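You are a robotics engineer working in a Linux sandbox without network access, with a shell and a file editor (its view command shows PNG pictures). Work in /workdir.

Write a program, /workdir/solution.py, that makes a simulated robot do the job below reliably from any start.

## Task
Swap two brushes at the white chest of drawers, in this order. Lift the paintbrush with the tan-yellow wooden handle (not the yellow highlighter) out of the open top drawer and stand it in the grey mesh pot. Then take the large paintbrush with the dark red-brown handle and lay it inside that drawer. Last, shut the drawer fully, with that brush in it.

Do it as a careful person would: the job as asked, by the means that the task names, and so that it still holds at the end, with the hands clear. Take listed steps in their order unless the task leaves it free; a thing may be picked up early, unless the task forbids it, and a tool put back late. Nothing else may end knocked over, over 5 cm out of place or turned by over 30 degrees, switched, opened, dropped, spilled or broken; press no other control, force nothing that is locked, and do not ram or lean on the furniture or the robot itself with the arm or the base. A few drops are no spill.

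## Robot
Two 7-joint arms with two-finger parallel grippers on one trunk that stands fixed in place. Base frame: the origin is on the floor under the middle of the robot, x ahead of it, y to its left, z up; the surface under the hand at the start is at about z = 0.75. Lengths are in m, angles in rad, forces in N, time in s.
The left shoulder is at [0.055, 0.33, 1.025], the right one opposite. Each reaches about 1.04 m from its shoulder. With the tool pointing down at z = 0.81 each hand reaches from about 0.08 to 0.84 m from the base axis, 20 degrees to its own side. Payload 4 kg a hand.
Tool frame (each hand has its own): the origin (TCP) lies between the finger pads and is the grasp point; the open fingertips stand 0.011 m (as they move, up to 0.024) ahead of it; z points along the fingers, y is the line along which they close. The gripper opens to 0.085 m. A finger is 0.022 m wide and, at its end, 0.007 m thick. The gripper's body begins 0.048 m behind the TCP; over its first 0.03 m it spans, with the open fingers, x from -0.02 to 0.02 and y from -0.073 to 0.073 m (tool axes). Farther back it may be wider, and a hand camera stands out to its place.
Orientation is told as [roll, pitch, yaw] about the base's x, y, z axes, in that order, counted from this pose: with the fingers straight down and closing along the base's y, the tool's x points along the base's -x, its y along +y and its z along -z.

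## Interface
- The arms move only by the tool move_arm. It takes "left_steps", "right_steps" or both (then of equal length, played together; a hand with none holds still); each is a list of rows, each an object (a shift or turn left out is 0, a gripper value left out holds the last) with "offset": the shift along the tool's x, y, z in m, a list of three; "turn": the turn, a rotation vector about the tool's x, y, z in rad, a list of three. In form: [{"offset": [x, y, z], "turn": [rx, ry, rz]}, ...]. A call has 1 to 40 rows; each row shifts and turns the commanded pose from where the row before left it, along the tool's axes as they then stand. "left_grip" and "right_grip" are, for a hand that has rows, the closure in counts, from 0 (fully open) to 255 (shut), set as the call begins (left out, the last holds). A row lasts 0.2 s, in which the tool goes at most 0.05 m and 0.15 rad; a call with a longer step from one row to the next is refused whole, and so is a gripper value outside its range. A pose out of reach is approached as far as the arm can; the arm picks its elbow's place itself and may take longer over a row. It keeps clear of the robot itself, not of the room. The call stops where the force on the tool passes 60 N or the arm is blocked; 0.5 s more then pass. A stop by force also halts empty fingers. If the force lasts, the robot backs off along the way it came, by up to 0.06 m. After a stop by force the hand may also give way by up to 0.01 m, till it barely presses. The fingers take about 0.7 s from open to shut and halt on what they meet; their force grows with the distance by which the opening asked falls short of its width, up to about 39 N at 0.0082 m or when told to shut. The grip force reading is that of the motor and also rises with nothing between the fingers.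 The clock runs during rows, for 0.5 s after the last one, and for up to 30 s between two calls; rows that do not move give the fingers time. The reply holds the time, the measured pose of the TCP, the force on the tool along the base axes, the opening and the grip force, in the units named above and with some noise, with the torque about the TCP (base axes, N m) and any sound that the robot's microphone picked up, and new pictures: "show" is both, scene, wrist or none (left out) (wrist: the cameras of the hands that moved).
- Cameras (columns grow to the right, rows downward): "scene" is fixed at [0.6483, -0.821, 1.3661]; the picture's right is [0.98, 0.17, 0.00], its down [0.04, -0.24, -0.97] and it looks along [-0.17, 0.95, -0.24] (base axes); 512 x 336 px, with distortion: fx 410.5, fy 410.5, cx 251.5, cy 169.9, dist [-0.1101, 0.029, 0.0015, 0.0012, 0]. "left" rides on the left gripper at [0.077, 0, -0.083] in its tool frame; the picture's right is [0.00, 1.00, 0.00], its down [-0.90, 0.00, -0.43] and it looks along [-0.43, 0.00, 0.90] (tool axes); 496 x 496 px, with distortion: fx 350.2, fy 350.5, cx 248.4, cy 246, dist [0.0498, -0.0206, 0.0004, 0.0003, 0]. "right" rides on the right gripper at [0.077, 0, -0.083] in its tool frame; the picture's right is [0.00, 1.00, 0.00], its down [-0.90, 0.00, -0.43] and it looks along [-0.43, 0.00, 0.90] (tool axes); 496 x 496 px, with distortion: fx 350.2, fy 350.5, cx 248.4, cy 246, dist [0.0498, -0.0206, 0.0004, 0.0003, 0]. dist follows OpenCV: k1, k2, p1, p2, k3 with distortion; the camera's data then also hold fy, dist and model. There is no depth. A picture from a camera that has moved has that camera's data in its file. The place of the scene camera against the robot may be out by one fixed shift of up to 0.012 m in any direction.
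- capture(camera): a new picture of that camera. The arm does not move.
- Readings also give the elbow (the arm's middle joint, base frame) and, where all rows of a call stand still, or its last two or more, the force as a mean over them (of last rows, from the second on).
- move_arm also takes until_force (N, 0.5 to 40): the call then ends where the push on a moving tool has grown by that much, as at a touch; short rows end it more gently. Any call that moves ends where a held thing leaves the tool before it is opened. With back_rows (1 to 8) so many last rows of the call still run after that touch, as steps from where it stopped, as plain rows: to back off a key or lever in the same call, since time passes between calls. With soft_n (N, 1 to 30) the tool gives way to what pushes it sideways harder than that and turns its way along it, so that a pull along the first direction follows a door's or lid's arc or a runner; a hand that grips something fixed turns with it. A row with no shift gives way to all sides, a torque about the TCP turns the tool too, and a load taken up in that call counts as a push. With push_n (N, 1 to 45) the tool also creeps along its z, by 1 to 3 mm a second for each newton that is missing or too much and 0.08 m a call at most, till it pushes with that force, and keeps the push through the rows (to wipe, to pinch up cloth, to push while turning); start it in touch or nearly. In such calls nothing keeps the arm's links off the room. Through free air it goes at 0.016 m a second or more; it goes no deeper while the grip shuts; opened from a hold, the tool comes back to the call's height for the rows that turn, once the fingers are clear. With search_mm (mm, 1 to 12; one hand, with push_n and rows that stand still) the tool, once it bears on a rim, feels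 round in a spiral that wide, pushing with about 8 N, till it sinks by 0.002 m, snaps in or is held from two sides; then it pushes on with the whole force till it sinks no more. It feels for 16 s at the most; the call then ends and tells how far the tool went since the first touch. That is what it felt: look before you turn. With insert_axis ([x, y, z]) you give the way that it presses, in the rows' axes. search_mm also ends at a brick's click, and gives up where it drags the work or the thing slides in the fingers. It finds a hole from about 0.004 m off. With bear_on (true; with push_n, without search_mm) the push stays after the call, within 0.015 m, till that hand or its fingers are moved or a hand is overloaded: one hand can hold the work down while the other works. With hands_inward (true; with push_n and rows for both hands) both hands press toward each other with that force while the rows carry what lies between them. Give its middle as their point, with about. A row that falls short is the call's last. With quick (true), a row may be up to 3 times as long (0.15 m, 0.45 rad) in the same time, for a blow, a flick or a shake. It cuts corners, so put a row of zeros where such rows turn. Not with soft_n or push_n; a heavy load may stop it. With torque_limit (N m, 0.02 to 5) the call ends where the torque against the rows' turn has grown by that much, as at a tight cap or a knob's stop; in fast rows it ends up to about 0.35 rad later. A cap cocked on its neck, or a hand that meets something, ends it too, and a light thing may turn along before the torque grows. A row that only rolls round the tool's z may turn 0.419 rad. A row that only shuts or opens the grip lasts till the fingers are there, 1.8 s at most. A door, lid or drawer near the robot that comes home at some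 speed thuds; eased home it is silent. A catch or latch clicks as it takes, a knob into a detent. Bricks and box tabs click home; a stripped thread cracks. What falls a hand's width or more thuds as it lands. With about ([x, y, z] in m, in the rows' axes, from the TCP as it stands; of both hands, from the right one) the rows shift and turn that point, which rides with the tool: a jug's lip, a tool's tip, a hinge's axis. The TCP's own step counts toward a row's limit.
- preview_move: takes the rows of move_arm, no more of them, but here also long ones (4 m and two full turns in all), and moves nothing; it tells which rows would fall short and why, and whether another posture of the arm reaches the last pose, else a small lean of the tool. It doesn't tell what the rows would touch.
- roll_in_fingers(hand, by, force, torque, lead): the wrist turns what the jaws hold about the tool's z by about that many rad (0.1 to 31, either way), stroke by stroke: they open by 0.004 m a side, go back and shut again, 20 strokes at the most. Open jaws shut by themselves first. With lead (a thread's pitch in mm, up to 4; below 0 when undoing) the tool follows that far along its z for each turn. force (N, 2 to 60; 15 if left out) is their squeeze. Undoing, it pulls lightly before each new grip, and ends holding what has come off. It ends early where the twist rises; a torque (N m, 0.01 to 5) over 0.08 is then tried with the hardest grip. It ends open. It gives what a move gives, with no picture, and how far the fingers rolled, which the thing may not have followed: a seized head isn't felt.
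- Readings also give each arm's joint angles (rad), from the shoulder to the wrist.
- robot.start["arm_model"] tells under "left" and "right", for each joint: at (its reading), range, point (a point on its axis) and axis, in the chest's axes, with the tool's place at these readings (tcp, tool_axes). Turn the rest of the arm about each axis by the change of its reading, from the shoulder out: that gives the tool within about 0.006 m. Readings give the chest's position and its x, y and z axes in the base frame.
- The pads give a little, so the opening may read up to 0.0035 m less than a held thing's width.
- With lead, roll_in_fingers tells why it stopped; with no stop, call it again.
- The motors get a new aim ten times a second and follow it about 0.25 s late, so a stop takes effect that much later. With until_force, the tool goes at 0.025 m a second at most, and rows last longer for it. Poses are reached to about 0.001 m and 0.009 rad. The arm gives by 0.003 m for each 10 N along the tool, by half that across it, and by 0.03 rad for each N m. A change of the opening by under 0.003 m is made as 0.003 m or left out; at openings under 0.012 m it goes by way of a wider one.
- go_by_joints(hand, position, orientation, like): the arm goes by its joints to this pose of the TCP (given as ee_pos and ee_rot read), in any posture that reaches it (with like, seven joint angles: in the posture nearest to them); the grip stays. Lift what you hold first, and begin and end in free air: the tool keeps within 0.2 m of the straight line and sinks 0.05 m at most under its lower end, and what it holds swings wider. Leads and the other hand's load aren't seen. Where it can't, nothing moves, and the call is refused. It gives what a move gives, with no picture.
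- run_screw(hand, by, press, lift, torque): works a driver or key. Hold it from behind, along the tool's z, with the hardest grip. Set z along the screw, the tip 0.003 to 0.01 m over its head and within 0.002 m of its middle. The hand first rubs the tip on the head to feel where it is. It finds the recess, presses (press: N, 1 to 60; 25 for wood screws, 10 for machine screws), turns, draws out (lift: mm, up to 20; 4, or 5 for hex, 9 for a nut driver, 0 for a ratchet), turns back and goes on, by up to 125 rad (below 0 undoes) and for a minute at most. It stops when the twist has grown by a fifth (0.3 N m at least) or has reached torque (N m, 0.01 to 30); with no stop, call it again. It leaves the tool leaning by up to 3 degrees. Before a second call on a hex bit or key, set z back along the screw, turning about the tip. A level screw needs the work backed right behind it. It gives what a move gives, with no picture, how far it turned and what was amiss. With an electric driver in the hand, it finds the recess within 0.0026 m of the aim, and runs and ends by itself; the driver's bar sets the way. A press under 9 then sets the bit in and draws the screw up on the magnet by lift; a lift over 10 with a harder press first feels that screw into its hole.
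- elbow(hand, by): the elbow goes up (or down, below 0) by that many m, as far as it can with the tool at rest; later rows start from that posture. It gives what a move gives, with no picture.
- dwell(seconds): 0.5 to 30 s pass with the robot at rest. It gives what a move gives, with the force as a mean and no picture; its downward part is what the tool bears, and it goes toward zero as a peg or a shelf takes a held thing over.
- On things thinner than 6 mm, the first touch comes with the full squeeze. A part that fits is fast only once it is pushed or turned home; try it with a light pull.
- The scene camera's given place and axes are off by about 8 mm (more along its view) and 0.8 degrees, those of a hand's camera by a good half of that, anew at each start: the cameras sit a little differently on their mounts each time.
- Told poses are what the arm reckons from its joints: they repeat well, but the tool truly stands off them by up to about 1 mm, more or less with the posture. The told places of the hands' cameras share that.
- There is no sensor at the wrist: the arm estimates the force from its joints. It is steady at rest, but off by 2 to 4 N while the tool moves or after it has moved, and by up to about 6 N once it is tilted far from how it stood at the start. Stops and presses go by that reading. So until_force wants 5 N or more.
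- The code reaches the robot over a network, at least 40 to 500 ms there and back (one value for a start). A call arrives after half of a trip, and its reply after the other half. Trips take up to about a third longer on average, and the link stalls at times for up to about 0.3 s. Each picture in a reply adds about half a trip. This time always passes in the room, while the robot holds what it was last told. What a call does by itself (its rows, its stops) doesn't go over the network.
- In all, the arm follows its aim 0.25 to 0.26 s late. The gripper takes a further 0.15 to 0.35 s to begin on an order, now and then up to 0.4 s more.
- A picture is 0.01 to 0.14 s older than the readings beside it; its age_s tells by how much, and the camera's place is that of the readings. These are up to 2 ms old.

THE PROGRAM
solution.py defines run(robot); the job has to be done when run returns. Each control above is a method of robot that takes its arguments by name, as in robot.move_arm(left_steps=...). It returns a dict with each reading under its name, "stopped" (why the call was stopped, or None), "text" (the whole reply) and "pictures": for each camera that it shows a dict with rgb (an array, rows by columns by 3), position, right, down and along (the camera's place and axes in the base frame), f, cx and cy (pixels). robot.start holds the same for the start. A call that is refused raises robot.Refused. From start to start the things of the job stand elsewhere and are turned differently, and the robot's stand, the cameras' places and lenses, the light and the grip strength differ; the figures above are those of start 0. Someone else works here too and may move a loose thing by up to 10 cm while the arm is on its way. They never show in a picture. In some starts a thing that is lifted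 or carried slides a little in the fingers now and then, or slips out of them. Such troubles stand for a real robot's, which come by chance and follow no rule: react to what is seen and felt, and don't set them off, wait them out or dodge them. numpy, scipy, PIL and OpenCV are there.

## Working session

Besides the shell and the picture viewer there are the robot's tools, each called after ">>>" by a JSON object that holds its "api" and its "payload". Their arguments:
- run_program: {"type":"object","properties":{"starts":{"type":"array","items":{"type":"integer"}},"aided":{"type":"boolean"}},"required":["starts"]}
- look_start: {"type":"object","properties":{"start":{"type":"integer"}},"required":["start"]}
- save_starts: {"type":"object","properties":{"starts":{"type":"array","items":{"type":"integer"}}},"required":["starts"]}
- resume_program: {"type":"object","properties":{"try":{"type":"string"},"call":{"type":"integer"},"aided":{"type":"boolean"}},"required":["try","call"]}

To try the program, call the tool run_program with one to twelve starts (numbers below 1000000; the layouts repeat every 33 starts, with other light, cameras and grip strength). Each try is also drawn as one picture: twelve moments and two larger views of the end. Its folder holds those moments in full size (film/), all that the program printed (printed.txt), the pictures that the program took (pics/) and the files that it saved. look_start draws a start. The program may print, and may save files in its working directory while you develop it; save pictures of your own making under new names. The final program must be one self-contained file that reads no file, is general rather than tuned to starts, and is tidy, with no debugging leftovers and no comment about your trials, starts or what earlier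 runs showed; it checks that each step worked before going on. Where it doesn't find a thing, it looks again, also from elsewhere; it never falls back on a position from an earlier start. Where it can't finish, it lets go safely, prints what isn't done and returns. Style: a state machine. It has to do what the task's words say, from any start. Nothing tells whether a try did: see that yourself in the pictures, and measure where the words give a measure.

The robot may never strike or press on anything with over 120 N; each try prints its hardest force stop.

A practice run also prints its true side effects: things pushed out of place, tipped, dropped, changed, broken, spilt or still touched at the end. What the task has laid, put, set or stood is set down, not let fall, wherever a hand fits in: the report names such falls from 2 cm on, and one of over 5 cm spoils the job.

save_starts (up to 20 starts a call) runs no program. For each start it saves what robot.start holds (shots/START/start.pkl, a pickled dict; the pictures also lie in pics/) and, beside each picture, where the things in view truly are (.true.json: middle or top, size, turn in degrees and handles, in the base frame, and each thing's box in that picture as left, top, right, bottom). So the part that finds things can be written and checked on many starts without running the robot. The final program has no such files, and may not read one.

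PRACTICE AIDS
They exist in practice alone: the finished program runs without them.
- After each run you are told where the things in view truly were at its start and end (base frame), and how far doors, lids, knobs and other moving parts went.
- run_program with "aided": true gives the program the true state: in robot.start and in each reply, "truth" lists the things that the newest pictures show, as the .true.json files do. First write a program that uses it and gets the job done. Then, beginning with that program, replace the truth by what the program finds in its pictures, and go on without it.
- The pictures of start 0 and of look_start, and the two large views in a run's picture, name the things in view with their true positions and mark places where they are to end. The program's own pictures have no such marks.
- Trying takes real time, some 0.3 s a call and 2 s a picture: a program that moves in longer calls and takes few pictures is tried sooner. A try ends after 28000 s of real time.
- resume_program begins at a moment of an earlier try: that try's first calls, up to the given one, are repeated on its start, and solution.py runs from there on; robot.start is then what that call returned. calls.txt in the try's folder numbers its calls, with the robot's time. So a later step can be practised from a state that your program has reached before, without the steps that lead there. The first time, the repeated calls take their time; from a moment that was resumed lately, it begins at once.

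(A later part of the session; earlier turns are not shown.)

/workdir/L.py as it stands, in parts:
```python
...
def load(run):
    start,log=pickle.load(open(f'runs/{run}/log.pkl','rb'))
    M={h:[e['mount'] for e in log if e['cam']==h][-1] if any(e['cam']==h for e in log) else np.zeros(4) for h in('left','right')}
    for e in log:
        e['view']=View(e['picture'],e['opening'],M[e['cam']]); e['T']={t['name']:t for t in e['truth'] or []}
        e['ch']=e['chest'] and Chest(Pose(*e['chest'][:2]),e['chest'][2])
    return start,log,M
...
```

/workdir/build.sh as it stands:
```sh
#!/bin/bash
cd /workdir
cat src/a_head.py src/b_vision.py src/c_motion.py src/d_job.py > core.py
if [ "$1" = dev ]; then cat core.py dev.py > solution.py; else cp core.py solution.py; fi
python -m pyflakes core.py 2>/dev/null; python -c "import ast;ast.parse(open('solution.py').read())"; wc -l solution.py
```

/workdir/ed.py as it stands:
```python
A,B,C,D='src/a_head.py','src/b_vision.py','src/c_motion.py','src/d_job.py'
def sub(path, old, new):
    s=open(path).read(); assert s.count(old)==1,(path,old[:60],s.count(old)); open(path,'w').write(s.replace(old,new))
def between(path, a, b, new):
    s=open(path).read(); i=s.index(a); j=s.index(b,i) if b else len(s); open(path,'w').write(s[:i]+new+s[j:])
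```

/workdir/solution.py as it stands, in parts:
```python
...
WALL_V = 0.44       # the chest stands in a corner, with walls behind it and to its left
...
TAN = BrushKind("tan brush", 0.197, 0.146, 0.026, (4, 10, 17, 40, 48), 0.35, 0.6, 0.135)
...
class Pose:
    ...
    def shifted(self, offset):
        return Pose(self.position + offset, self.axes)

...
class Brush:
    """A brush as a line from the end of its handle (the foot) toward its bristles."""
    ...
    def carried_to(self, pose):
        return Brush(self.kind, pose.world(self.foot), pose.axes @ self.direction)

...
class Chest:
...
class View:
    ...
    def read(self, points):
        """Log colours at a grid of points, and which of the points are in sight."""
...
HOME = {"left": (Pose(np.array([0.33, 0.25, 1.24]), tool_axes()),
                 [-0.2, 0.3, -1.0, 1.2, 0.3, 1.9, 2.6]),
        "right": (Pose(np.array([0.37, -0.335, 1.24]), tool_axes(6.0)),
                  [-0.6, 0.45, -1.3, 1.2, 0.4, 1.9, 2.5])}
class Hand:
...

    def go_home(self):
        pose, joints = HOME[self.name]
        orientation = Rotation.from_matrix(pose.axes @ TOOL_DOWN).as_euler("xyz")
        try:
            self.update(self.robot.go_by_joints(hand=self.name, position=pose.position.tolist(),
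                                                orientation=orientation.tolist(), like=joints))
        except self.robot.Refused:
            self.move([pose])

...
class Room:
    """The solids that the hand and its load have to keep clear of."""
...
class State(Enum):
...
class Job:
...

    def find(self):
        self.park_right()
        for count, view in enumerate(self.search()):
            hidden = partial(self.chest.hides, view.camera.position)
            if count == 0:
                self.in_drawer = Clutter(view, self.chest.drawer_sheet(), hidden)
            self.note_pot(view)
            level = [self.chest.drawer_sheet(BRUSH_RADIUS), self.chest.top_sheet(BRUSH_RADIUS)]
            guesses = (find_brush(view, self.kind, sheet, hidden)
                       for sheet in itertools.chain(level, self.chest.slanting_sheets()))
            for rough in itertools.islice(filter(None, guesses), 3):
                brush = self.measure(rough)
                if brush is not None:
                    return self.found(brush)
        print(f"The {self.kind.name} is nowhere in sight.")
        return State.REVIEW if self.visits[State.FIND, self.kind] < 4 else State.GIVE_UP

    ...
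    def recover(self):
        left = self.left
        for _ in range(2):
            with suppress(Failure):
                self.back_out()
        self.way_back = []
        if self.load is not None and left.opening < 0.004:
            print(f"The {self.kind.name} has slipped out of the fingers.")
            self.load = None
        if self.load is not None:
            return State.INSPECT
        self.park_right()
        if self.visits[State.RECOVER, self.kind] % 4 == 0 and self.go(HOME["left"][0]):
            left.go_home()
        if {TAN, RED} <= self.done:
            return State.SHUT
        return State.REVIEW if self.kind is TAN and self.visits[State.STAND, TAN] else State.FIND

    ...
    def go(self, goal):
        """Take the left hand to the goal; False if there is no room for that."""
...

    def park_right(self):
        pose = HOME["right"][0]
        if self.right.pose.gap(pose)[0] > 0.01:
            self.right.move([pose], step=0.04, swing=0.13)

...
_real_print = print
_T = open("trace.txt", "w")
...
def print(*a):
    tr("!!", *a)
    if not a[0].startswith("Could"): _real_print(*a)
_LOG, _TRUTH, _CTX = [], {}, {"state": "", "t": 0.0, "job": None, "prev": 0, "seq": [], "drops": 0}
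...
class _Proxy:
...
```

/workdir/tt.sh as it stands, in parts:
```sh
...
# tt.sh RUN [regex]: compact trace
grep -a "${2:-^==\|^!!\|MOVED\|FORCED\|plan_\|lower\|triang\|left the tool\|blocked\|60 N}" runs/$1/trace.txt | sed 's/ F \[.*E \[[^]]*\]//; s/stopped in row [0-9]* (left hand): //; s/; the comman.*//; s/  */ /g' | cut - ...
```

```bash
cd /workdir && cat > e33.py <<'E'
from ed import *
sub(C,'''    def go_home(self):''','''    def is_wound_up(self):
        """Whether one of the joints that roll the arm's links has come near its end."""
        return np.abs(self.reply[f"{self.name}_joint angles"][:5:2]).max() > 2.4

    def go_home(self):''')
sub(D,'''        if self.visits[State.RECOVER, self.kind] % 4 == 0 and self.go(HOME["left"][0]):
            left.go_home()
''','''        self.unwind_left()
''')
sub(D,'''    def find(self):
        self.park_right()
''','''    def find(self):
        self.park_right()
        self.unwind_left()
''')
sub(D,'''    def park_right(self):''','''    def unwind_left(self):
        if self.left.is_wound_up() and self.go(HOME["left"][0]):
            self.left.go_home()

    def park_right(self):''')
E
python e33.py && ./build.sh dev && cat >> solution.py <<'E'
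def run(robot):
    job = _CTX["job"] = Job(_Proxy(robot)); ch = Chest(Pose(np.array([.57, .25, .95]), np.eye(3)), .3)
    job.room = Room(ch); job.left.wall = ch.frame.shifted([0, WALL_V, 0]); job.room.pot = np.array([.716, .149, .95])
    job.unwind_left(); _T.flush(); _real_print(open("trace.txt").read())
E
awk '$2>150 && $2<168' runs/027_start139/calls.txt | tr '\n' ';'; grep -a "joints ->" runs/0*/trace.txt | grep -a " l joints" | awk '$2>20' | cut -c1-170
```

```text
1808 solution.py
85 150.3 s move_arm;86 150.4 s preview_move;87 151.4 s move_arm;88 152.6 s move_arm;89 153.8 s move_arm;90 153.8 s capture;91 154.0 s preview_move;92 156.0 s move_arm;93 156.1 s capture;94 156.2 s preview_move;95 156.9 s move_arm;96 157.9 s move_arm;97 159.1 s move_arm;98 160.4 s move_arm;99 160.5 s capture;100 160.8 s preview_move;101 160.8 s preview_move;102 160.9 s preview_move;103 161.0 s preview_move;104 161.1 s preview_move;105 161.2 s preview_move;106 162.9 s move_arm;107 163.0 s capture;108 163.2 s preview_move;109 163.2 s preview_move;110 163.3 s preview_move;111 163.4 s preview_move;112 163.5 s preview_move;113 163.6 s preview_move;114 163.6 s preview_move;115 163.7 s preview_move;116 163.8 s preview_move;117 163.9 s preview_move;118 164.0 s preview_move;119 164.1 s preview_move;120 165.2 s move_arm;121 165.3 s capture;122 167.3 s move_arm;123 167.6 s preview_move;124 167.7 s preview_move;runs/006_start6/trace.txt:   24 l joints -> [ 330.2  250.3 1240. ] [ 0.  0. -0.] op 0.0852 F [ 1.2 -0.5 -0.6] J [-0.6 -0.  -0.8  1.2 -0.   1.9  2.9] E [  4.4  32.8 144.5]
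runs/006_start8/trace.txt:   23 l joints -> [ 330.   250.  1239.8] [ 0. -0.  0.] op 0.0853 F [-3.4  1.3 -0.4] J [-0.6 -0.  -0.9  1.2 -0.   1.9  2.9] E [  4.3  32.7 144.5]
runs/007_start6/trace.txt:   24 l joints -> [ 329.7  250.4 1239.8] [0. 0. 0.] op 0.0852 F [ 1.7 -1.1 -0.4] J [-0.6 -0.  -0.8  1.2 -0.   1.9  2.9] E [  4.4  32.8 144.5]  
runs/008_start13/trace.txt:   157 l joints -> [ 330.3  249.9 1240.1] [ 0.  0. -0.] op 0.0460 F [-1.4  0.8 -1. ] J [-0.8 -0.  -1.   1.2 -0.   1.9  2.9] E [  4.4  32.6 144.
runs/008_start13/trace.txt:   325 l joints -> [ 330.5  250.3 1239.7] [0. 0. 0.] op 0.0464 F [ 0.   1.1 -0.4] J [-0.8 -0.  -1.1  1.2 -0.   1.9  2.9] E [  4.5  32.6 144.5] 
runs/008_start13/trace.txt:   519 l joints -> [ 330.1  249.9 1240. ] [ 0.  0. -0.] op 0.0496 F [-1.9 -1.1  0.6] J [-0.8 -0.  -1.1  1.2 -0.   1.9  2.9] E [  4.3  32.4 144.
runs/008_start17/trace.txt:   24 l joints -> [ 329.9  250.1 1240. ] [-0.  0.  0.] op 0.0853 F [-2.2 -0.9  0.3] J [-0.6 -0.  -0.8  1.2 -0.   1.9  2.9] E [  4.4  32.9 144.5
runs/013_start19/trace.txt:   23 l joints -> [ 330.2  250.1 1240.2] [-0.  0.  0.] op 0.0853 F [-0.8 -0.6 -0.4] J [-0.6 -0.  -0.9  1.2 -0.   1.9  2.9] E [  4.4  32.8 144.5
runs/013_start35/trace.txt:   23 l joints -> [ 329.6  250.3 1240.2] [-0.  0.  0.] op 0.0853 F [0.1 0.3 0.4] J [-0.6 -0.  -0.8  1.2 -0.   1.9  2.9] E [  4.3  32.8 144.5]  
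runs/013_start38/trace.txt:   24 l joints -> [ 330.1  249.9 1240.3] [0. 0. 0.] op 0.0852 F [-0.4  0.6 -0.5] J [-0.5 -0.  -0.7  1.2 -0.   1.9  2.9] E [  4.5  33.  144.5]  
runs/013_start39/trace.txt:   23 l joints -> [ 330.4  250.2 1239.9] [ 0.  0. -0.] op 0.0852 F [-1.   0.8 -0.8] J [-0.5 -0.  -0.7  1.2 -0.   1.9  2.9] E [  4.6  33.1 144.5
runs/013_start40/trace.txt:   24 l joints -> [ 329.9  250.5 1240.3] [ 0. -0.  0.] op 0.0853 F [-0.8  1.7  0.2] J [-0.7 -0.  -0.9  1.2 -0.   1.9  2.9] E [  4.3  32.6 144.5
runs/013_start41/trace.txt:   24 l joints -> [ 329.9  250.4 1240.1] [ 0. -0.  0.] op 0.0851 F [ 0.2 -1.3  0.2] J [-0.6 -0.  -0.8  1.2 -0.   1.9  2.9] E [  4.3  32.8 144.5
runs/013_start43/trace.txt:   24 l joints -> [ 330.1  250.2 1239.8] [-0.  0.  0.] op 0.0852 F [-0.7 -2.2 -0.2] J [-0.6 -0.  -0.8  1.2 -0.   1.9  2.9] E [  4.3  32.8 144.5
runs/014_start44/trace.txt:   24 l joints -> [ 329.7  250.2 1240.5] [0. 0. 0.] op 0.0852 F [ 0.1 -1.6  1.2] J [-0.5 -0.  -0.8  1.2 -0.   1.9  2.9] E [  4.4  32.9 144.5]  
runs/014_start48/trace.txt:   24 l joints -> [ 329.5  250.2 1240.1] [-0.  0.  0.] op 0.0850 F [-0.9  0.6 -0.1] J [-0.5 -0.  -0.7  1.2 -0.   1.9  2.9] E [  4.4  32.9 144.5
runs/014_start50/trace.txt:   24 l joints -> [ 330.2  249.8 1240. ] [0. 0. 0.] op 0.0853 F [-0.1 -0.4 -1.4] J [-0.5 -0.  -0.7  1.2 -0.   1.9  2.9] E [  4.6  33.  144.5]  
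runs/016_start66/trace.txt:   26 l joints -> [ 330.1  250.1 1239.8] [0. 0. 0.] op 0.0851 F [ 2.8  0.9 -1.2] J [-0.6 -0.  -0.8  1.2 -0.   1.9  2.9] E [  4.6  33.  144.5]  
runs/017_start35/trace.txt:   23 l joints -> [ 329.4  249.7 1239.4] [-0.  0. -0.] op 0.0853 F [ 1.5  0.4 -0.4] J [-0.6 -0.  -0.8  1.3 -0.   1.9  2.9] E [  4.3  32.7 144.5
runs/017_start35/trace.txt:   244 l joints -> [ 330.3  250.  1239.9] [0. 0. 0.] op 0.0000 F [ 0.  -0.7  0.1] J [-0.8 -0.  -1.1  1.2 -0.   1.9  2.9] E [  4.4  32.5 144.5] 
runs/017_start37/trace.txt:   274 l joints -> [ 329.8  250.4 1240.8] [ 0. -0.  0.] op 0.0853 F [ 0.5 -1.3 -1.8] J [-0.7 -0.  -0.9  1.2 -0.   1.9  2.9] E [  4.3  32.6 144.
runs/017_start41/trace.txt:   24 l joints -> [ 329.8  249.9 1240.2] [ 0. -0.  0.] op 0.0851 F [ 0.3 -0.7 -0.8] J [-0.6 -0.  -0.8  1.2 -0.   1.9  2.9] E [  4.3  32.8 144.5
runs/018_start103/trace.txt:   170 l joints -> [ 330.   249.6 1240.2] [ 0.  0. -0.] op 0.0208 F [ 1.5  1.5 -0.9] J [-0.5 -0.  -0.8  1.2 -0.   1.9  2.9] E [  4.6  33.  144
runs/018_start103/trace.txt:   322 l joints -> [ 329.8  250.1 1240.3] [ 0. -0. -0.] op 0.0208 F [ 0.3  0.4 -0.7] J [-0.6 -0.  -0.8  1.2 -0.   1.9  2.9] E [  4.3  32.8 144
runs/018_start103/trace.txt:   450 l joints -> [ 330.1  250.1 1239.5] [-0.  0.  0.] op 0.0215 F [ 0.9  0.8 -0.7] J [-0.2 -0.  -0.5  1.3 -0.   1.9  2.9] E [  4.6  33.3 144
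runs/018_start107/trace.txt:   153 l joints -> [ 329.7  250.  1240.1] [-0. -0. -0.] op 0.0463 F [ 0.1 -0.8  0.5] J [-0.7 -0.  -0.9  1.2 -0.   1.9  2.9] E [  4.2  32.6 144
runs/018_start108/trace.txt:   25 l joints -> [ 329.6  249.8 1239.9] [ 0. -0.  0.] op 0.0851 F [-1.9 -1.5 -0.3] J [-0.6 -0.  -0.8  1.2 -0.   1.9  2.9] E [  4.4  32.8 144.
runs/019_start103/trace.txt:   86 l joints -> [ 330.4  250.3 1239.8] [ 0.  0. -0.] op 0.0853 F [ 1.9  2.3 -1.5] J [-0.4 -0.  -0.7  1.3 -0.   1.9  2.9] E [  4.5  33.1 144.
runs/020_start108/trace.txt:   24 l joints -> [ 329.5  249.8 1239.5] [-0.  0.  0.] op 0.0851 F [-0.9  0.  -1.3] J [-0.6 -0.  -0.8  1.2 -0.   1.9  2.9] E [  4.4  32.8 144.
runs/020_start108/trace.txt:   477 l joints -> [ 330.1  250.3 1240.2] [-0.  0.  0.] op 0.0459 F [-1.4 -1.8 -1.6] J [-0.6 -0.  -0.8  1.2 -0.   1.9  2.9] E [  4.4  32.8 144
runs/020_start108/trace.txt:   691 l joints -> [ 330.3  250.  1240.1] [-0.  0.  0.] op 0.0465 F [-0.6 -1.8 -2.1] J [-0.6 -0.  -0.8  1.2 -0.   1.9  2.9] E [  4.4  32.8 144
runs/021_start106/trace.txt:   404 l joints -> [ 330.4  249.7 1239.7] [0. 0. 0.] op 0.0000 F [-1.   1.9 -0.3] J [-0.8 -0.  -1.   1.2 -0.   1.9  2.9] E [  4.4  32.6 144.5]
runs/021_start106/trace.txt:   564 l joints -> [ 329.5  249.8 1240.7] [ 0. -0.  0.] op 0.0000 F [-0.2 -0.2  0.5] J [-0.4 -0.  -0.6  1.3 -0.   1.9  2.9] E [  4.4  33.1 144
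runs/021_start106/trace.txt:   698 l joints -> [ 330.2  249.3 1240.5] [ 0.  0. -0.] op 0.0000 F [ 0.3  0.5 -1.3] J [-0.7 -0.  -1.   1.2 -0.   1.9  2.9] E [  4.4  32.7 144
runs/022_start108/trace.txt:   24 l joints -> [ 330.3  249.6 1239.6] [ 0.  0. -0.] op 0.0851 F [-1.2 -0.3  1.4] J [-0.5 -0.  -0.7  1.2 -0.   1.9  2.9] E [  4.5  33.  144.
runs/022_start108/trace.txt:   477 l joints -> [ 330.3  249.6 1240. ] [ 0.  0. -0.] op 0.0000 F [-0.5 -0.1 -2.3] J [-0.8 -0.  -1.   1.2 -0.   1.9  2.9] E [  4.5  32.7 144
runs/023_start106/trace.txt:   616 l joints -> [ 330.6  250.1 1240.5] [ 0.  0. -0.] op 0.0000 F [-1.1  1.5 -1.4] J [-0.7 -0.  -1.   1.2 -0.   1.9  2.9] E [  4.6  32.8 144
runs/023_start108/trace.txt:   24 l joints -> [ 330.6  250.2 1239.5] [ 0. -0.  0.] op 0.0851 F [-1.2 -1.1  0.3] J [-0.6 -0.  -0.8  1.3 -0.   1.9  2.9] E [  4.3  32.8 144.
runs/024_start115/trace.txt:   27 l joints -> [ 330.2  250.3 1240.4] [-0.  0. -0.] op 0.0851 F [-0.3  1.  -0.3] J [-0.5 -0.  -0.7  1.2 -0.   1.9  2.9] E [  4.5  33.  144.
runs/024_start116/trace.txt:   26 l joints -> [ 330.2  250.1 1240.2] [0. 0. 0.] op 0.0851 F [1.9 0.3 0.5] J [-0.6 -0.  -0.8  1.2 -0.   1.9  2.9] E [  4.4  32.8 144.5]  
runs/024_start117/trace.txt:   24 l joints -> [ 330.1  250.1 1240. ] [ 0.  0. -0.] op 0.0851 F [0.3 0.3 1.3] J [-0.6 -0.  -0.8  1.2 -0.   1.9  2.9] E [  4.4  32.8 144.5] 
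runs/024_start132/trace.txt:   24 l joints -> [ 329.8  250.1 1240.4] [-0.  0.  0.] op 0.0853 F [-0.3  0.8  0.4] J [-0.6 -0.  -0.8  1.2 -0.   1.9  2.9] E [  4.4  32.9 144.
runs/024_start135/trace.txt:   23 l joints -> [ 329.7  249.4 1240.4] [0. 0. 0.] op 0.0851 F [ 0.3 -0.5  0.5] J [-0.6 -0.  -0.8  1.2 -0.   1.9  2.9] E [  4.4  32.9 144.5] 
runs/025_start116/trace.txt:   26 l joints -> [ 330.2  250.2 1240.1] [0. 0. 0.] op 0.0851 F [2.1 0.7 0.3] J [-0.6 -0.  -0.8  1.2 -0.   1.9  2.9] E [  4.4  32.8 144.5]  
runs/025_start136/trace.txt:   169 l joints -> [ 329.7  250.1 1239.6] [-0. -0.  0.] op 0.0000 F [-0.2  0.5 -2. ] J [-0.6 -0.  -0.8  1.3 -0.   1.9  2.9] E [  4.2  32.6 144
runs/025_start138/trace.txt:   27 l joints -> [ 329.9  250.4 1240.1] [-0. -0.  0.] op 0.0850 F [-0.1  0.5  0.3] J [-0.6 -0.  -0.9  1.2 -0.   1.9  2.9] E [  4.2  32.7 144.
runs/025_start139/trace.txt:   24 l joints -> [ 329.7  250.3 1240. ] [-0.  0.  0.] op 0.0850 F [ 0.2  0.9 -0.2] J [-0.5 -0.  -0.8  1.2 -0.   1.9  2.9] E [  4.4  32.9 144.
runs/025_start140/trace.txt:   24 l joints -> [ 330.2  250.1 1240.3] [ 0. -0.  0.] op 0.0851 F [ 0.9 -1.3 -0.8] J [-0.5 -0.  -0.8  1.2 -0.   1.9  2.9] E [  4.3  32.9 144.
runs/025_start141/trace.txt:   24 l joints -> [ 329.9  250.3 1239.9] [0. 0. 0.] op 0.0852 F [-0.9 -0.2 -1.3] J [-0.6 -0.  -0.8  1.2 -0.   1.9  2.9] E [  4.5  32.9 144.5] 
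runs/027_start139/trace.txt:   24 l joints -> [ 329.5  250.5 1240.2] [0. 0. 0.] op 0.0850 F [-0.2  1.1  0.2] J [-0.6 -0.  -0.8  1.2 -0.   1.9  2.9] E [  4.4  32.8 144.5] 
```

>>> {"api": "resume_program", "payload": {"try": "027_start139", "call": 121}}

```text
start 139: the program ran to its end; ended at 177 s after 6 calls; force stops 0; side effects: none; picture: runs/028_start139/film.png
truly, at the start (base frame, m): mop paintbrush middle [0.46, 0.234, 0.775], turned -2.0 degrees; brush pot middle [0.715, 0.15, 0.999], turned -90.0 degrees; large round paintbrush middle [0.625, 0.048, 0.955], turned -90.0 degrees; top supply chest drawer inside top [0.489, 0.25, 0.769], turned -90.0 degrees; top supply chest drawer middle [0.428, 0.25, 0.81], slid to 0.3 (shut 0.0, open 0.343)
truly, at the end (base frame, m): mop paintbrush middle [0.737, 0.142, 1.038], turned -16.0 degrees; brush pot middle [0.716, 0.149, 0.999], turned -90.0 degrees; large round paintbrush middle [0.625, 0.048, 0.955], turned -90.0 degrees; top supply chest drawer inside top [0.489, 0.25, 0.769], turned -90.0 degrees; top supply chest drawer middle [0.428, 0.25, 0.81], slid to 0.3 (shut 0.0, open 0.343); spare rose paint pan middle [0.66, 0.27, 0.955], turned -72.0 degrees; spare sap green paint pan middle [0.66, 0.31, 0.955], turned -82.0 degrees; spare lemon yellow paint pan middle [0.66, 0.35, 0.955], turned -92.0 degrees
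truly, parts that move: top supply chest drawer slides from 0 (shut) to 343 (open) mm: 300 at the start, 300 to 300 on the way, 300 at the end
      measure_mount [-4.1  2.6 -1.  -1.7]
      measure_mount [-4.   2.   1.  -4.4]
   168 l 7r -> [ 342.2  224.7 1229.4] [-0. -4. -0.] op 0.0850 F [-0.2  0.4  0. ] J [ 2.2 -0.4  1.1  1.3  0.5  1.9  2.2] E [ 16.7  46.8 140.8]  
   169 l 1r -> [ 330.9  249.5 1240.1] [ 0.  0. -0.] op 0.0850 F [-0.3  0.9  0. ] J [ 2.1 -0.4  1.1  1.3  0.4  2.   2.3] E [ 15.6  46.9 141. ]  
   177 l joints -> [ 329.6  250.6 1240.3] [ 0. -0.  0.] op 0.0850 F [ 0.6  1.4 -0.3] J [-0.6 -0.  -0.8  1.2 -0.   1.9  2.9] E [  4.3  32.8 144.5]
```

```bash
cd /workdir && ./build.sh dev && cat >> solution.py <<'E'
LEAST_DIP = 0.0
def _survey(job):
    ch = Chest(Pose(np.array([.6185, .2, .9501]), np.eye(3)), .298)
    job.room = Room(ch); job.left.wall = ch.frame.shifted([0, WALL_V, 0]); job.room.pot = np.array([.765, .1, .9501])
    d = np.array([-np.cos(np.radians(23)), 0, np.sin(np.radians(23))]); p = np.array([0, 0, .021])
    job.load = Brush(TAN, p - (0.1359 + p @ d) * d, d); job.brush = job.load.carried_to(job.left.pose)
    class C:
        def at(s, pts, blur): return (pts[..., 1] > 0.08) * 1.0
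    job.in_drawer = C()
    return State.STAND
Job.survey = _survey
E
```

```text
1808 solution.py
```

>>> {"api": "resume_program", "payload": {"try": "025_start136", "call": 127}}

```text
start 136: the program ran to its end; ended at 421 s after 133 calls; force stops 0; side effects: none; picture: runs/029_start136/film.png
truly, at the start (base frame, m): mop paintbrush middle [0.51, 0.184, 0.775], turned -2.0 degrees; brush pot middle [0.765, 0.1, 0.999], turned -90.0 degrees; large round paintbrush middle [0.675, -0.001, 0.955], turned -90.0 degrees; top supply chest drawer inside top [0.539, 0.2, 0.769], turned -90.0 degrees; top supply chest drawer middle [0.478, 0.2, 0.81], slid to 0.3 (shut 0.0, open 0.343)
truly, at the end (base frame, m): mop paintbrush middle [0.787, 0.095, 1.037], turned -20.0 degrees; brush pot middle [0.765, 0.1, 0.999], turned -90.0 degrees; top supply chest drawer middle [0.778, 0.2, 0.81], slid to -0.0 (shut 0.0, open 0.343); spare rose paint pan middle [0.71, 0.22, 0.955], turned -72.0 degrees; spare sap green paint pan middle [0.71, 0.26, 0.955], turned -82.0 degrees; spare lemon yellow paint pan middle [0.71, 0.3, 0.955], turned -92.0 degrees
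truly, parts that move: top supply chest drawer slides from 0 (shut) to 343 (open) mm: 300 at the start, -0 to 300 on the way, -0 at the end
The red-brown brush has slipped out of the fingers.
The job is done.
stan revi find pick reco find pick insp lay find revi shut | t=421 previews 29 pics 21
```

```bash
cd /workdir && sed -n '1,/== find red/p' runs/029_start136/trace.txt | grep -a " l \|==\|!!" | sed 's/ op 0.0... F \[[^]]*\]//; s/  */ /g; s/stopped in row//' | cut -c1-125 | head -50
```

```text
== stand tan brush t=0
 216 l 5r -> [ 607.8 132.2 1086.4] [ -1. -28. -12.] J [-0.2 0.4 -0.9 1.4 0.6 1. 2.6] E [ 23.3 37.1 140.6] 
 218 l 5r -> [ 686.2 115.3 1144.3] [ -3. -55. -13.] J [-0.1 0.3 -0.7 1.6 0.9 0.4 2.3] E [ 19.7 35.5 142.2] 
 221 l 5r -> [ 764.5 99. 1202. ] [ -2. -83. -15.] J [ 0.8 0.5 0.6 1.7 0.4 -0.5 2.6] E [ 20.1 20.3 140. ] 
 222 l 1r -> [ 780.5 95.7 1212.5] [ -4. -88. -14.] J [ 0.8 0.5 0.7 1.7 0.3 -0.6 2.6] E [ 21.9 18.6 138.7] 
 228 l 1r -> [ 787.5 94.6 1211.8] [ -2. -87. -16.] J [ 0.7 0.5 0.7 1.7 0.3 -0.6 2.6] E [ 22.2 18.9 138.6] 
 232 l 1r -> [ 784.1 95.5 1213.9] [ 7. -88. -25.] J [ 0.8 0.5 0.7 1.7 0.3 -0.6 2.6] E [ 22.1 18.7 138.7] 
 239 l 28r until_force=7.0 -> [ 786.1 96. 1100.8] [ -6. -88. -12.] J [ 0.7 0.7 0.7 1.8 0.1 -0.9 2.6] E [ 27.4 14. 133.3] 
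 241 l 8r until_force=7.0 -> [ 784.7 95.4 1090.3] [ 7. -88. -25.] J [ 0.8 0.8 0.7 1.8 0.1 -0.9 2.6] E [ 27.9 13.5 132.7] 
 243 l 1r -> [ 784.7 95.3 1090.6] [ 7. -88. -25.] J [ 0.8 0.8 0.7 1.8 0.1 -0.9 2.6] E [ 27.8 13.5 132.7] 
 245 l 1r left_grip=165 -> [ 784.7 95.3 1090.6] [ 7. -88. -25.] J [ 0.8 0.8 0.7 1.8 0.1 -0.9 2.6] E [ 27.8 13.5 132.7] 
 247 l 6r -> [ 708.7 120. 1092.9] [ 7. -88. -25.] J [ 0.8 0.6 0.7 2.1 0.1 -1.1 2.7] E [ 24.2 15.2 136. ] 
== review tan brush t=247
 251 l 1r left_grip=0 -> [ 709. 120.2 1093. ] [ 7. -88. -25.] J [ 0.8 0.6 0.7 2.1 0.1 -1.1 2.7] E [ 24.2 15.2 136. ] 
 255 l 11r -> [ 612.8 55.3 1195.7] [ -1. -40. 15.] J [ 1.3 0.6 1.1 1.1 -0.1 1.2 2.5] E [ 13. 11.5 138. ] 
 260 l 7r -> [ 613.4 155.2 1195.1] [ 0. -40. -20.] J [-0.2 0.2 -0.7 1.4 0.2 0.9 3. ] E [ 14.2 35.6 143.7] 
== find red-brown brush t=260
```

>>> {"api": "resume_program", "payload": {"try": "025_start136", "call": 132}}

```text
start 136: the program ran to its end; ended at 392 s after 101 calls; force stops 0; side effects: none; picture: runs/030_start136/film.png
truly, at the start (base frame, m): mop paintbrush middle [0.51, 0.184, 0.775], turned -2.0 degrees; brush pot middle [0.765, 0.1, 0.999], turned -90.0 degrees; large round paintbrush middle [0.675, -0.001, 0.955], turned -90.0 degrees; top supply chest drawer inside top [0.539, 0.2, 0.769], turned -90.0 degrees; top supply chest drawer middle [0.478, 0.2, 0.81], slid to 0.3 (shut 0.0, open 0.343)
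truly, at the end (base frame, m): mop paintbrush middle [0.786, 0.094, 1.037], turned -19.0 degrees; brush pot middle [0.765, 0.1, 0.999], turned -90.0 degrees; top supply chest drawer middle [0.778, 0.2, 0.81], slid to -0.0 (shut 0.0, open 0.343); spare rose paint pan middle [0.71, 0.22, 0.955], turned -72.0 degrees; spare sap green paint pan middle [0.71, 0.26, 0.955], turned -82.0 degrees; spare lemon yellow paint pan middle [0.71, 0.3, 0.955], turned -92.0 degrees
truly, parts that move: top supply chest drawer slides from 0 (shut) to 343 (open) mm: 300 at the start, -0 to 300 on the way, -0 at the end
The job is done.
stan revi find pick insp lay find revi shut | t=392 previews 21 pics 15
```

```bash
cd /workdir && sed -n '1,/== find red/p' runs/030_start136/trace.txt | grep -a " l \|==\|!!" | sed 's/ op 0.0... F \[[^]]*\]//; s/  */ /g; s/stopped in row//' | cut -c1-115 | head -48
```

```text
== stand tan brush t=0
 227 l 1r -> [ 781.8 95. 1211.2] [ 6. -88. -24.] J [-0.3 0.7 -0.9 1.7 2.8 0.7 0.8] E [ 30.4 40.5 135.9] 
 232 l 1r -> [ 785.6 93.7 1212.4] [ 5. -88. -24.] J [-0.3 0.7 -0.9 1.7 2.8 0.6 0.8] E [ 30.5 40.6 135.9] 
 239 l 28r until_force=7.0 -> [ 785.7 93. 1099.8] [ -5. -88. -14.] J [-0.2 0.9 -0.9 1.8 3. 0.9 0.8] E [ 37.2 41.8 1
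 241 l 7r until_force=7.0 -> [ 786.2 94.6 1089.4] [ -5. -87. -13.] J [-0.2 0.9 -0.9 1.8 3. 0.9 0.8] E [ 37.7 41.6 1
 243 l 1r -> [ 786.5 94.6 1090.2] [ -5. -88. -13.] J [-0.2 0.9 -0.9 1.8 3. 0.9 0.8] E [ 37.7 41.6 128.8] 
 244 l 1r left_grip=165 -> [ 786.4 94.6 1090.1] [ -5. -88. -13.] J [-0.2 0.9 -0.9 1.8 3. 0.9 0.8] E [ 37.7 41.6 128
 246 l 6r -> [ 709.5 120.2 1093.2] [ -5. -88. -13.] J [-0.3 0.8 -1. 2.1 3. 1.1 0.7] E [ 34.3 43.6 131.8] 
== review tan brush t=246
 251 l 1r left_grip=0 -> [ 709.9 120.4 1093.1] [ -4. -88. -13.] J [-0.3 0.8 -1. 2.1 3. 1.1 0.7] E [ 34.3 43.6 131.8
 253 l 3r -> [ 681.9 102.2 1123.1] [-10. -73. 1.] J [-0. 0.4 -0.7 1.9 2.3 0.7 0.8] E [ 23.7 34.5 140.6] 
 256 l 6r -> [ 625. 64.5 1185.1] [ -1. -44. 13.] J [ 0.2 0.5 -0.9 1.2 1.1 1.3 1.8] E [ 25.1 29.5 139.8] 
 256 l 1r -> [ 616.5 59.4 1194.7] [ 0. -40. 14.] J [ 0.3 0.5 -0.9 1. 1.1 1.5 1.9] E [ 26.5 27.5 138.8] 
 260 l 7r -> [ 611.1 152.2 1196.2] [ 0. -40. -20.] J [-0.6 0.4 -1.3 1.4 0.7 1. 2.7] E [ 18.8 42.9 141.3] 
== find red-brown brush t=260
```

```bash
cd /workdir && sed -i 's/^    job.in_drawer = C()$/    job.in_drawer = C(); job.bad_poses.append(job.plan_stand()[0])/' solution.py && tail -5 solution.py
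```

```text
    class C:
        def at(s, pts, blur): return (pts[..., 1] > 0.08) * 1.0
    job.in_drawer = C(); job.bad_poses.append(job.plan_stand()[0])
    return State.STAND
Job.survey = _survey
```

>>> {"api": "resume_program", "payload": {"try": "025_start136", "call": 132}}

```text
start 136: the program ran to its end; ended at 655 s after 283 calls; force stops 0; side effects: none; picture: runs/031_start136/film.png
truly, at the start (base frame, m): mop paintbrush middle [0.51, 0.184, 0.775], turned -2.0 degrees; brush pot middle [0.765, 0.1, 0.999], turned -90.0 degrees; large round paintbrush middle [0.675, -0.001, 0.955], turned -90.0 degrees; top supply chest drawer inside top [0.539, 0.2, 0.769], turned -90.0 degrees; top supply chest drawer middle [0.478, 0.2, 0.81], slid to 0.3 (shut 0.0, open 0.343)
truly, at the end (base frame, m): mop paintbrush middle [0.786, 0.093, 1.038], turned -19.0 degrees; brush pot middle [0.765, 0.1, 0.999], turned -90.0 degrees; top supply chest drawer middle [0.778, 0.2, 0.81], slid to -0.0 (shut 0.0, open 0.343); spare rose paint pan middle [0.71, 0.22, 0.955], turned -72.0 degrees; spare sap green paint pan middle [0.71, 0.26, 0.955], turned -82.0 degrees; spare lemon yellow paint pan middle [0.71, 0.3, 0.955], turned -92.0 degrees
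truly, parts that move: top supply chest drawer slides from 0 (shut) to 343 (open) mm: 300 at the start, -0 to 300 on the way, -0 at the end; second supply chest drawer slides from 0 (shut) to 343 (open) mm: 0 at the start, 0 to 0 on the way, 0 at the end
The brush cannot be stood in the pot as it is held.
The tan brush has slipped out of the fingers.
The tan brush has slipped out of the fingers.
The red-brown brush has slipped out of the fingers.
The job is done.
stan reco insp stan lay find pick reco revi find pick reco revi find pick insp stan revi find pick insp reco find pick insp lay find revi shut | t=655 previews 69 pics 45
```

```bash
cd /workdir && sed -n '1,/== review/p' runs/031_start136/trace.txt | grep -a " l \|==\|!!" | sed 's/ op 0.0... F \[[^]]*\]//; s/  */ /g; s/stopped in row//; s/until_force/uf/' | cut -c1-115 | head -48
```

```text
== stand tan brush t=0
 228 l 4r -> [ 778.7 89.7 1212.2] [ 11. -88. -49.] J [-0.6 1. -1.4 1.6 3.1 0.3 1. ] E [ 34.3 52.4 126.9] 
 233 l 1r -> [ 785. 87.8 1212.3] [ -4. -87. -35.] J [-0.6 1. -1.4 1.5 3. 0.2 1.1] E [ 34.3 52. 127.2] 
 235 l 7r uf=7.0 -> [ 785.1 89.3 1184.8] [ -4. -87. -35.] J [-0.6 1.1 -1.4 1.6 2.8 0.3 1.3] E [ 36.3 53.8 123. ] 
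 236 l 1r -> [ 784.6 86.7 1212. ] [ -3. -87. -35.] J [-0.6 1. -1.4 1.5 2.7 0.2 1.4] E [ 35.4 52.9 125.1] 
!! Could not stand the brush in the pot: the elbow comes too near the wall.
== recover tan brush t=236
 237 l 1r -> [ 784.2 89.3 1212.9] [ -0. -88. -38.] J [-0.6 1. -1.5 1.6 2.7 0.3 1.4] E [ 35.5 53.3 124.6] 
== inspect tan brush t=237
 240 l 1r -> [ 767.8 87.9 1200.7] [ 3. -82. -41.] J [-0.6 0.9 -1.3 1.6 2.6 0.2 1.4] E [ 32.6 51.4 129.4] 
 241 l 1r -> [ 752.1 85.6 1189.6] [ 3. -76. -42.] J [-0.5 0.8 -1.2 1.6 2.5 0.1 1.4] E [ 29.7 48.5 133.7] 
 243 l 2r -> [ 719. 82.2 1167.2] [ 3. -66. -43.] J [-0.4 0.5 -0.8 1.6 2.4 -0.2 1.2] E [ 24.1 40.4 139.8] 
 244 l 4r -> [ 653.3 74.9 1121.1] [ 2. -43. -43.] J [ 0.1 0.4 -0.2 1.5 2.8 -0.6 0.6] E [ 20.3 31.8 142. ] 
 247 l 7r -> [ 537.9 62.1 1041.1] [ 0. -5. -45.] J [ 0.7 0.5 0.4 1.2 2.9 -1.4 0.4] E [ 22.4 18.8 138.6] 
 248 l 1r -> [ 521.2 60.7 1029.9] [ 0. 0. -45.] J [ 0.8 0.6 0.5 1.2 2.9 -1.5 0.5] E [ 22.7 16.7 137.5] 
== stand tan brush t=251
!! The brush cannot be stood in the pot as it is held.
== lay tan brush t=251
 256 l 4r -> [ 518.8 -27.8 1020. ] [ 0. -21. -45.] J [ 1. 0.4 0.5 1.5 2.8 -0.9 0.4] E [ 17. 18.5 140.4] 
 265 l 38r uf=14.0 -> [517.9 -27.9 842. ] [ -0. -22. -45.] J [ 0.8 0.7 0.3 1.8 2.6 -0.4 0.7] E [ 24. 14.4 135.7] 
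 267 l 9r uf=7.0 -> [518.8 -27.6 807.9] [ -0. -22. -45.] J [ 0.8 0.7 0.2 1.8 2.5 -0.4 0.7] E [ 26.2 14. 134.1] 
 271 l 15r uf=7.0 -> [518.8 -27.1 795.9] [ 0. -21. -45.] J [ 0.8 0.7 0.2 1.8 2.5 -0.3 0.7] E [ 26.9 13.6 133.5]  14
 272 l 1r -> [517.5 -26.6 795.9] [ 0. -21. -45.] J [ 0.8 0.7 0.2 1.8 2.5 -0.3 0.7] E [ 26.8 13.7 133.5] 
 273 l 1r left_grip=192 -> [517.7 -26.6 795.9] [ 0. -21. -45.] J [ 0.8 0.7 0.2 1.8 2.5 -0.3 0.7] E [ 26.8 13.7 133.
 277 l 17r -> [ 518.9 -27.7 1020.2] [ 0. -21. -45.] J [ 1. 0.4 0.5 1.5 2.8 -0.9 0.4] E [ 16.7 18.1 140.3] 
== find tan brush t=277
 281 l 10r -> [ 385.2 171.5 1176.4] [ -2. -6. -13.] J [ 1.8 0.1 1.5 1.4 3.1 -1.6 -0.1] E [ 6.4 29.6 144.4] 
 283 l 4r -> [ 331.2 251.9 1239.6] [-1. 0. -0.] J [ 2. 0.2 2.1 1.3 3. -1.9 0. ] E [ 3.8 25.1 143.8] 
 284 l 1r -> [ 330.5 249.9 1240.4] [0. 0. 0.] J [ 2. 0.2 2.1 1.3 3. -1.9 0. ] E [ 3.8 24.8 143.7] 
 286 l 1r left_grip=0 -> [ 330.3 249.5 1240.3] [0. 0. 0.] J [ 2. 0.2 2.1 1.3 3. -1.9 0. ] E [ 3.7 24.7 143.7] 
 289 l 7r -> [ 492.3 150.5 1172.1] [0. 8. 0.] J [ 0.7 0.6 0.9 0.8 2.7 -2.1 -0.1] E [ 24.1 18.3 137.6] 
 293 l 9r -> [ 437.6 -34.7 1019.9] [-0. -0. -0.] J [ 1.2 0.6 0.9 1.2 2.7 -1.5 -0.4] E [ 15.3 9.6 136.2] 
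 296 l 4r -> [ 516.7 40.7 1019.7] [-0. 0. -0.] J [ 1. 0.7 0.8 1.2 2.7 -1.5 -0.2] E [ 21.2 11.5 135.3] 
== pick tan brush t=296
 299 l 1r left_grip=192 -> [ 516.7 41.5 1020. ] [-0. -0. -0.] J [ 1. 0.7 0.8 1.2 2.7 -1.5 -0.2] E [ 21.1 11.6 135.4
 302 l 8r -> [ 513.4 -23.1 1019.7] [ 0. 0. -45.] J [ 1. 0.7 0.7 1. 2.7 -1.5 0.4] E [ 22.7 10.7 134. ] 
 306 l 12r -> [512.3 -23.2 838.1] [ -0. 0. -46.] J [ 1. 0.9 0.6 1.3 2.6 -1.1 0.5] E [ 25. 6.8 129.4] 
 307 l 1r -> [514.9 -24.5 838.1] [ 0. 0. -45.] J [ 1. 0.9 0.6 1.3 2.6 -1.1 0.5] E [ 25. 6.5 129.1] 
 310 l 9r uf=7.0 -> [516. -25.2 805. ] [ -0. 0. -45.] J [ 1. 0.9 0.6 1.3 2.6 -1. 0.5] E [ 26. 5.9 127.6] 
 313 l 12r uf=7.0 -> [516. -25. 793.2] [ -0. 0. -45.] J [ 1. 0.9 0.6 1.3 2.6 -1. 0.5] E [ 26.3 5.6 127.1]  12 (left
 315 l 1r left_grip=255 -> [516.3 -25.1 793.4] [ -0. 0. -45.] J [ 1. 0.9 0.6 1.3 2.6 -1. 0.5] E [ 26.3 5.6 127.1] 
 319 l 18r -> [ 517.3 -24.6 1019.8] [ -0. -0. -45.] J [ 0.9 0.7 0.7 1. 2.7 -1.6 0.4] E [ 23.1 10.6 133.7]  18 (left
!! Could not pick the brush up:  18 (left hand): the held thing left the tool; the commanded pose is now the measur
== recover tan brush t=319
 320 l 1r -> [ 516.9 -25.5 1019.9] [ -0. -0. -45.] J [ 0.9 0.7 0.7 1. 2.7 -1.6 0.4] E [ 23.1 10.6 133.7] 
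!! The tan brush has slipped out of the fingers.
 325 l 13r -> [ 344.6 230.6 1224.8] [-0. 0. -3.] J [ 2. 0.1 1.9 1.3 3. -1.9 -0. ] E [ 4.7 26.6 144.1] 
 326 l 1r -> [ 330.9 250.2 1240.9] [-0. 0. -0.] J [ 2. 0.2 2.1 1.3 3. -1.9 0. ] E [ 3.8 24.7 143.7] 
```

```bash
cd /workdir && sed -n '/== shut/,$p' runs/031_start136/trace.txt | grep -a " l \|==\|!!" | sed 's/ op 0.0... F/ F/; s/  */ /g; s/stopped in row//; s/until_force/uf/' | cut -c1-135; grep -a "triangulate\|joints\|blocked" runs/031_start136/trace.txt | cut -c1-120; grep -l "second supply" runs/*/*.txt 2>/dev/null | head; ls runs/031_start136
```

```text
== shut red-brown brush t=610
 613 l 1r left_grip=255 -> [ 611.5 153. 1195.4] [ 0. -40. -20.] F [ 0.2 -1.3 0.4] J [ 1.2 0.3 1.2 1.5 2.6 -0.9 0.4] E [ 10.9 22.4 142.9
 616 l 9r -> [ 386.5 95.3 1072.1] [ -1. -21. -6.] F [ 0.4 -0.5 0.2] J [ 2.1 0.5 1.9 1.9 2.7 -1.1 0. ] E [ -3.3 14.9 139.3] 
 618 l 4r -> [ 286.5 69.4 1017.8] [ 0. -12. -0.] F [ 0.4 -0.6 -1.1] J [ 2.2 0.6 1.9 2. 2.6 -1.2 -0.2] E [ -8.5 12.1 136.1] 
 623 l 21r uf=10 -> [285.9 69. 917. ] [ -0. -12. 0.] F [ 0.8 -1.1 -0.6] J [ 2.1 0.6 1.6 2.2 2.4 -0.9 -0.1] E [ -5.9 10.1 135.7] 
 632 l 40r uf=15 -> [455.2 69.9 916.9] [ 0. -12. -0.] F [-6.2 0.5 -1. ] J [ 1.5 0.7 1.3 1.8 2.4 -1. 0.1] E [ 9.9 5.4 134. ] 
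 638 l 27r uf=15 -> [581.8 69.7 905. ] [ 0. -45. -0.] F [-5.6 0.2 1. ] J [ 1.3 0.7 0.9 2. 1.9 -0. 0.5] E [ 14.2 7.3 134.8] 
 644 l 24r uf=15 -> [607.2 69.2 905.7] [ -0. -45. 0.] F [-0.5 -1.1 0.4] J [ 1.3 0.7 0.9 1.9 1.9 -0.1 0.5] E [ 15.5 6.3 133.5]  23 (left
 645 l 1r -> [587.7 69.1 906.1] [ -0. -45. -0.] F [ 0.9 -0.5 1. ] J [ 1.3 0.7 0.9 2. 1.9 -0. 0.5] E [ 14.3 6.9 134.4] 
 649 l 20r uf=7.0 -> [607.3 69.9 904.8] [ 0. -45. -0.] F [-0.5 -0.4 0.8] J [ 1.2 0.7 0.9 1.9 1.9 -0.1 0.5] E [ 15.7 6.5 133.7]  17 (lef
 653 l 17r -> [ 546.8 68.6 1086.7] [ -0. -44. 0.] F [ 0.5 -1. -2. ] J [ 1.8 0.7 1.7 1.8 2.4 -0.7 0.1] E [ 1.8 6. 134.5] 
 655 l 1r left_grip=0 -> [ 546.9 68.8 1086.3] [ -0. -45. 0.] F [ 0.4 -0.9 -2. ] J [ 1.8 0.7 1.7 1.8 2.4 -0.7 0.1] E [ 1.8 6. 134.5] 
!! The job is done.
      triangulate mid [487.6   3.6 774.3] dir -45.6/0.7
      triangulate mid [470.3 176.7 776.3] dir 152.7/3.6
      triangulate mid [475.9 181.3 776.4] dir 152.6/3.8
      triangulate mid [672.    1.1 955.6] dir -90.6/1.4
      triangulate mid [467.9 -10.4 773. ] dir -91.7/-0.8
      triangulate mid [519.8  22.7 771.6] dir -89.6/-0.2
calls.txt
film
film.png
log.pkl
pics
printed.txt
solution.py
trace.txt
```

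```bash
cd /workdir && ./build.sh && rm -rf src_bak4 && cp -r src src_bak4 && cmp core.py solution.py && awk 'length>105{print FILENAME": "FNR}' solution.py; python - <<'E'
import ast,re
src=open('/workdir/solution.py').read(); t=ast.parse(src)
names=[n.name for n in ast.walk(t) if isinstance(n,(ast.FunctionDef,ast.ClassDef))]
names+=[x.id for n in t.body if isinstance(n,ast.Assign) for tg in n.targets for x in ast.walk(tg) if isinstance(x,ast.Name)]
names+=[a.asname or a.name for n in t.body if isinstance(n,(ast.Import,ast.ImportFrom)) for a in n.names]
print('used once:',[n for n in names if len(re.findall(r'\b'+n+r'\b',src))<2])
print(re.findall(r'open\(|pickle|truth|json',src))
E
grep -n "#" solution.py | grep -v "\-\-\-\-" | cut -c1-150; sed -n '/^    def elbow_room/,/^    def move/p' solution.py
```

```text
1655 solution.py
used once: ['survey', 'inspect', 'retake', 'review', 'recover', 'give_up']
[]
22:PAD_POINT = np.array([0.0, 0.0, 0.018])     # where the fingers pinch a lying brush, in the tool's frame
24:# The chest, from the middle of its top's front edge: u into it, v to the left, w up.
31:WALL_V = 0.44       # the chest stands in a corner, with walls behind it and to its left
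634:        step = np.where(heights > 0, np.maximum(step, -0.8 * step), step)   # sunlit mesh is light
653:ELBOW_SWING = {"offset": 1.2, "turn": 0.35}     # the elbow's way for each m and each rad of the tool
657:# Postures that leave the wrist free to turn the way the job needs it.
668:        self.wall = None        # a frame on the wall beside the elbow, its y pointing into that wall
1002:LEAST_DIP = np.sin(np.radians(14))      # with flatter fingers over the pot the wrist winds to its end
1005:# High over anything in front of the robot: position and tilt of the left hand.
1008:# Places of the chest to search: u, v, w, the hand's tilt and the camera's distance.
1013:# Where the right camera may stand: its hand's tilt and yaw, and its distance.
1015:# Side and lean of a Roll in which the hand's camera has the brush in sight.
1023:        self.kind = TAN             # the brush whose turn it is
1024:        self.brush = None           # where that brush lies
1025:        self.load = None            # how it sits in the left hand, while it is held
1026:        self.set_down = False       # whether the hand has set it down since it was last picked up
1027:        self.around_brush = None    # clutter beside the lying brush
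1028:        self.in_drawer = None       # clutter on the drawer's floor
1029:        self.bad_poses = []         # where a grasp or a setting down went wrong
1030:        self.way_back = []          # from the present contact up into free air
1575:            # The foot ends just over the bottom, so as not to shove the light pot.
    def elbow_room(self):
        return np.inf if self.wall is None else -self.wall.local(self.elbow)[1] - ELBOW_RADIUS

    def play(self, rows, **options):
        self.update(self.robot.move_arm(**{f"{self.name}_steps": rows}, **options))

    def send(self, rows, **options):
        """Play the rows, in calls that are too short to swing the elbow into the wall."""
        while rows:
            start, room = self.pose, self.elbow_room()
            swings = [max(way * np.linalg.norm(row.get(part, 0.0)) for part, way in ELBOW_SWING.items())
                      for row in rows[:40]]
            count = max(1, np.searchsorted(np.cumsum(swings), room - 0.015))
            self.play(rows[:count], **options)
            if self.stopped:
                return
            if self.elbow_room() < min(room - 0.003, 0.035):
                self.play(self.rows([start], 0.03, 0.1))
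                raise Cramped("the elbow comes too near the wall")
            rows = rows[count:]

    def move(self, poses, step=0.03, swing=0.1):grep: warning: stray \ before -
grep: warning: stray \ before -
grep: warning: stray \ before -
```

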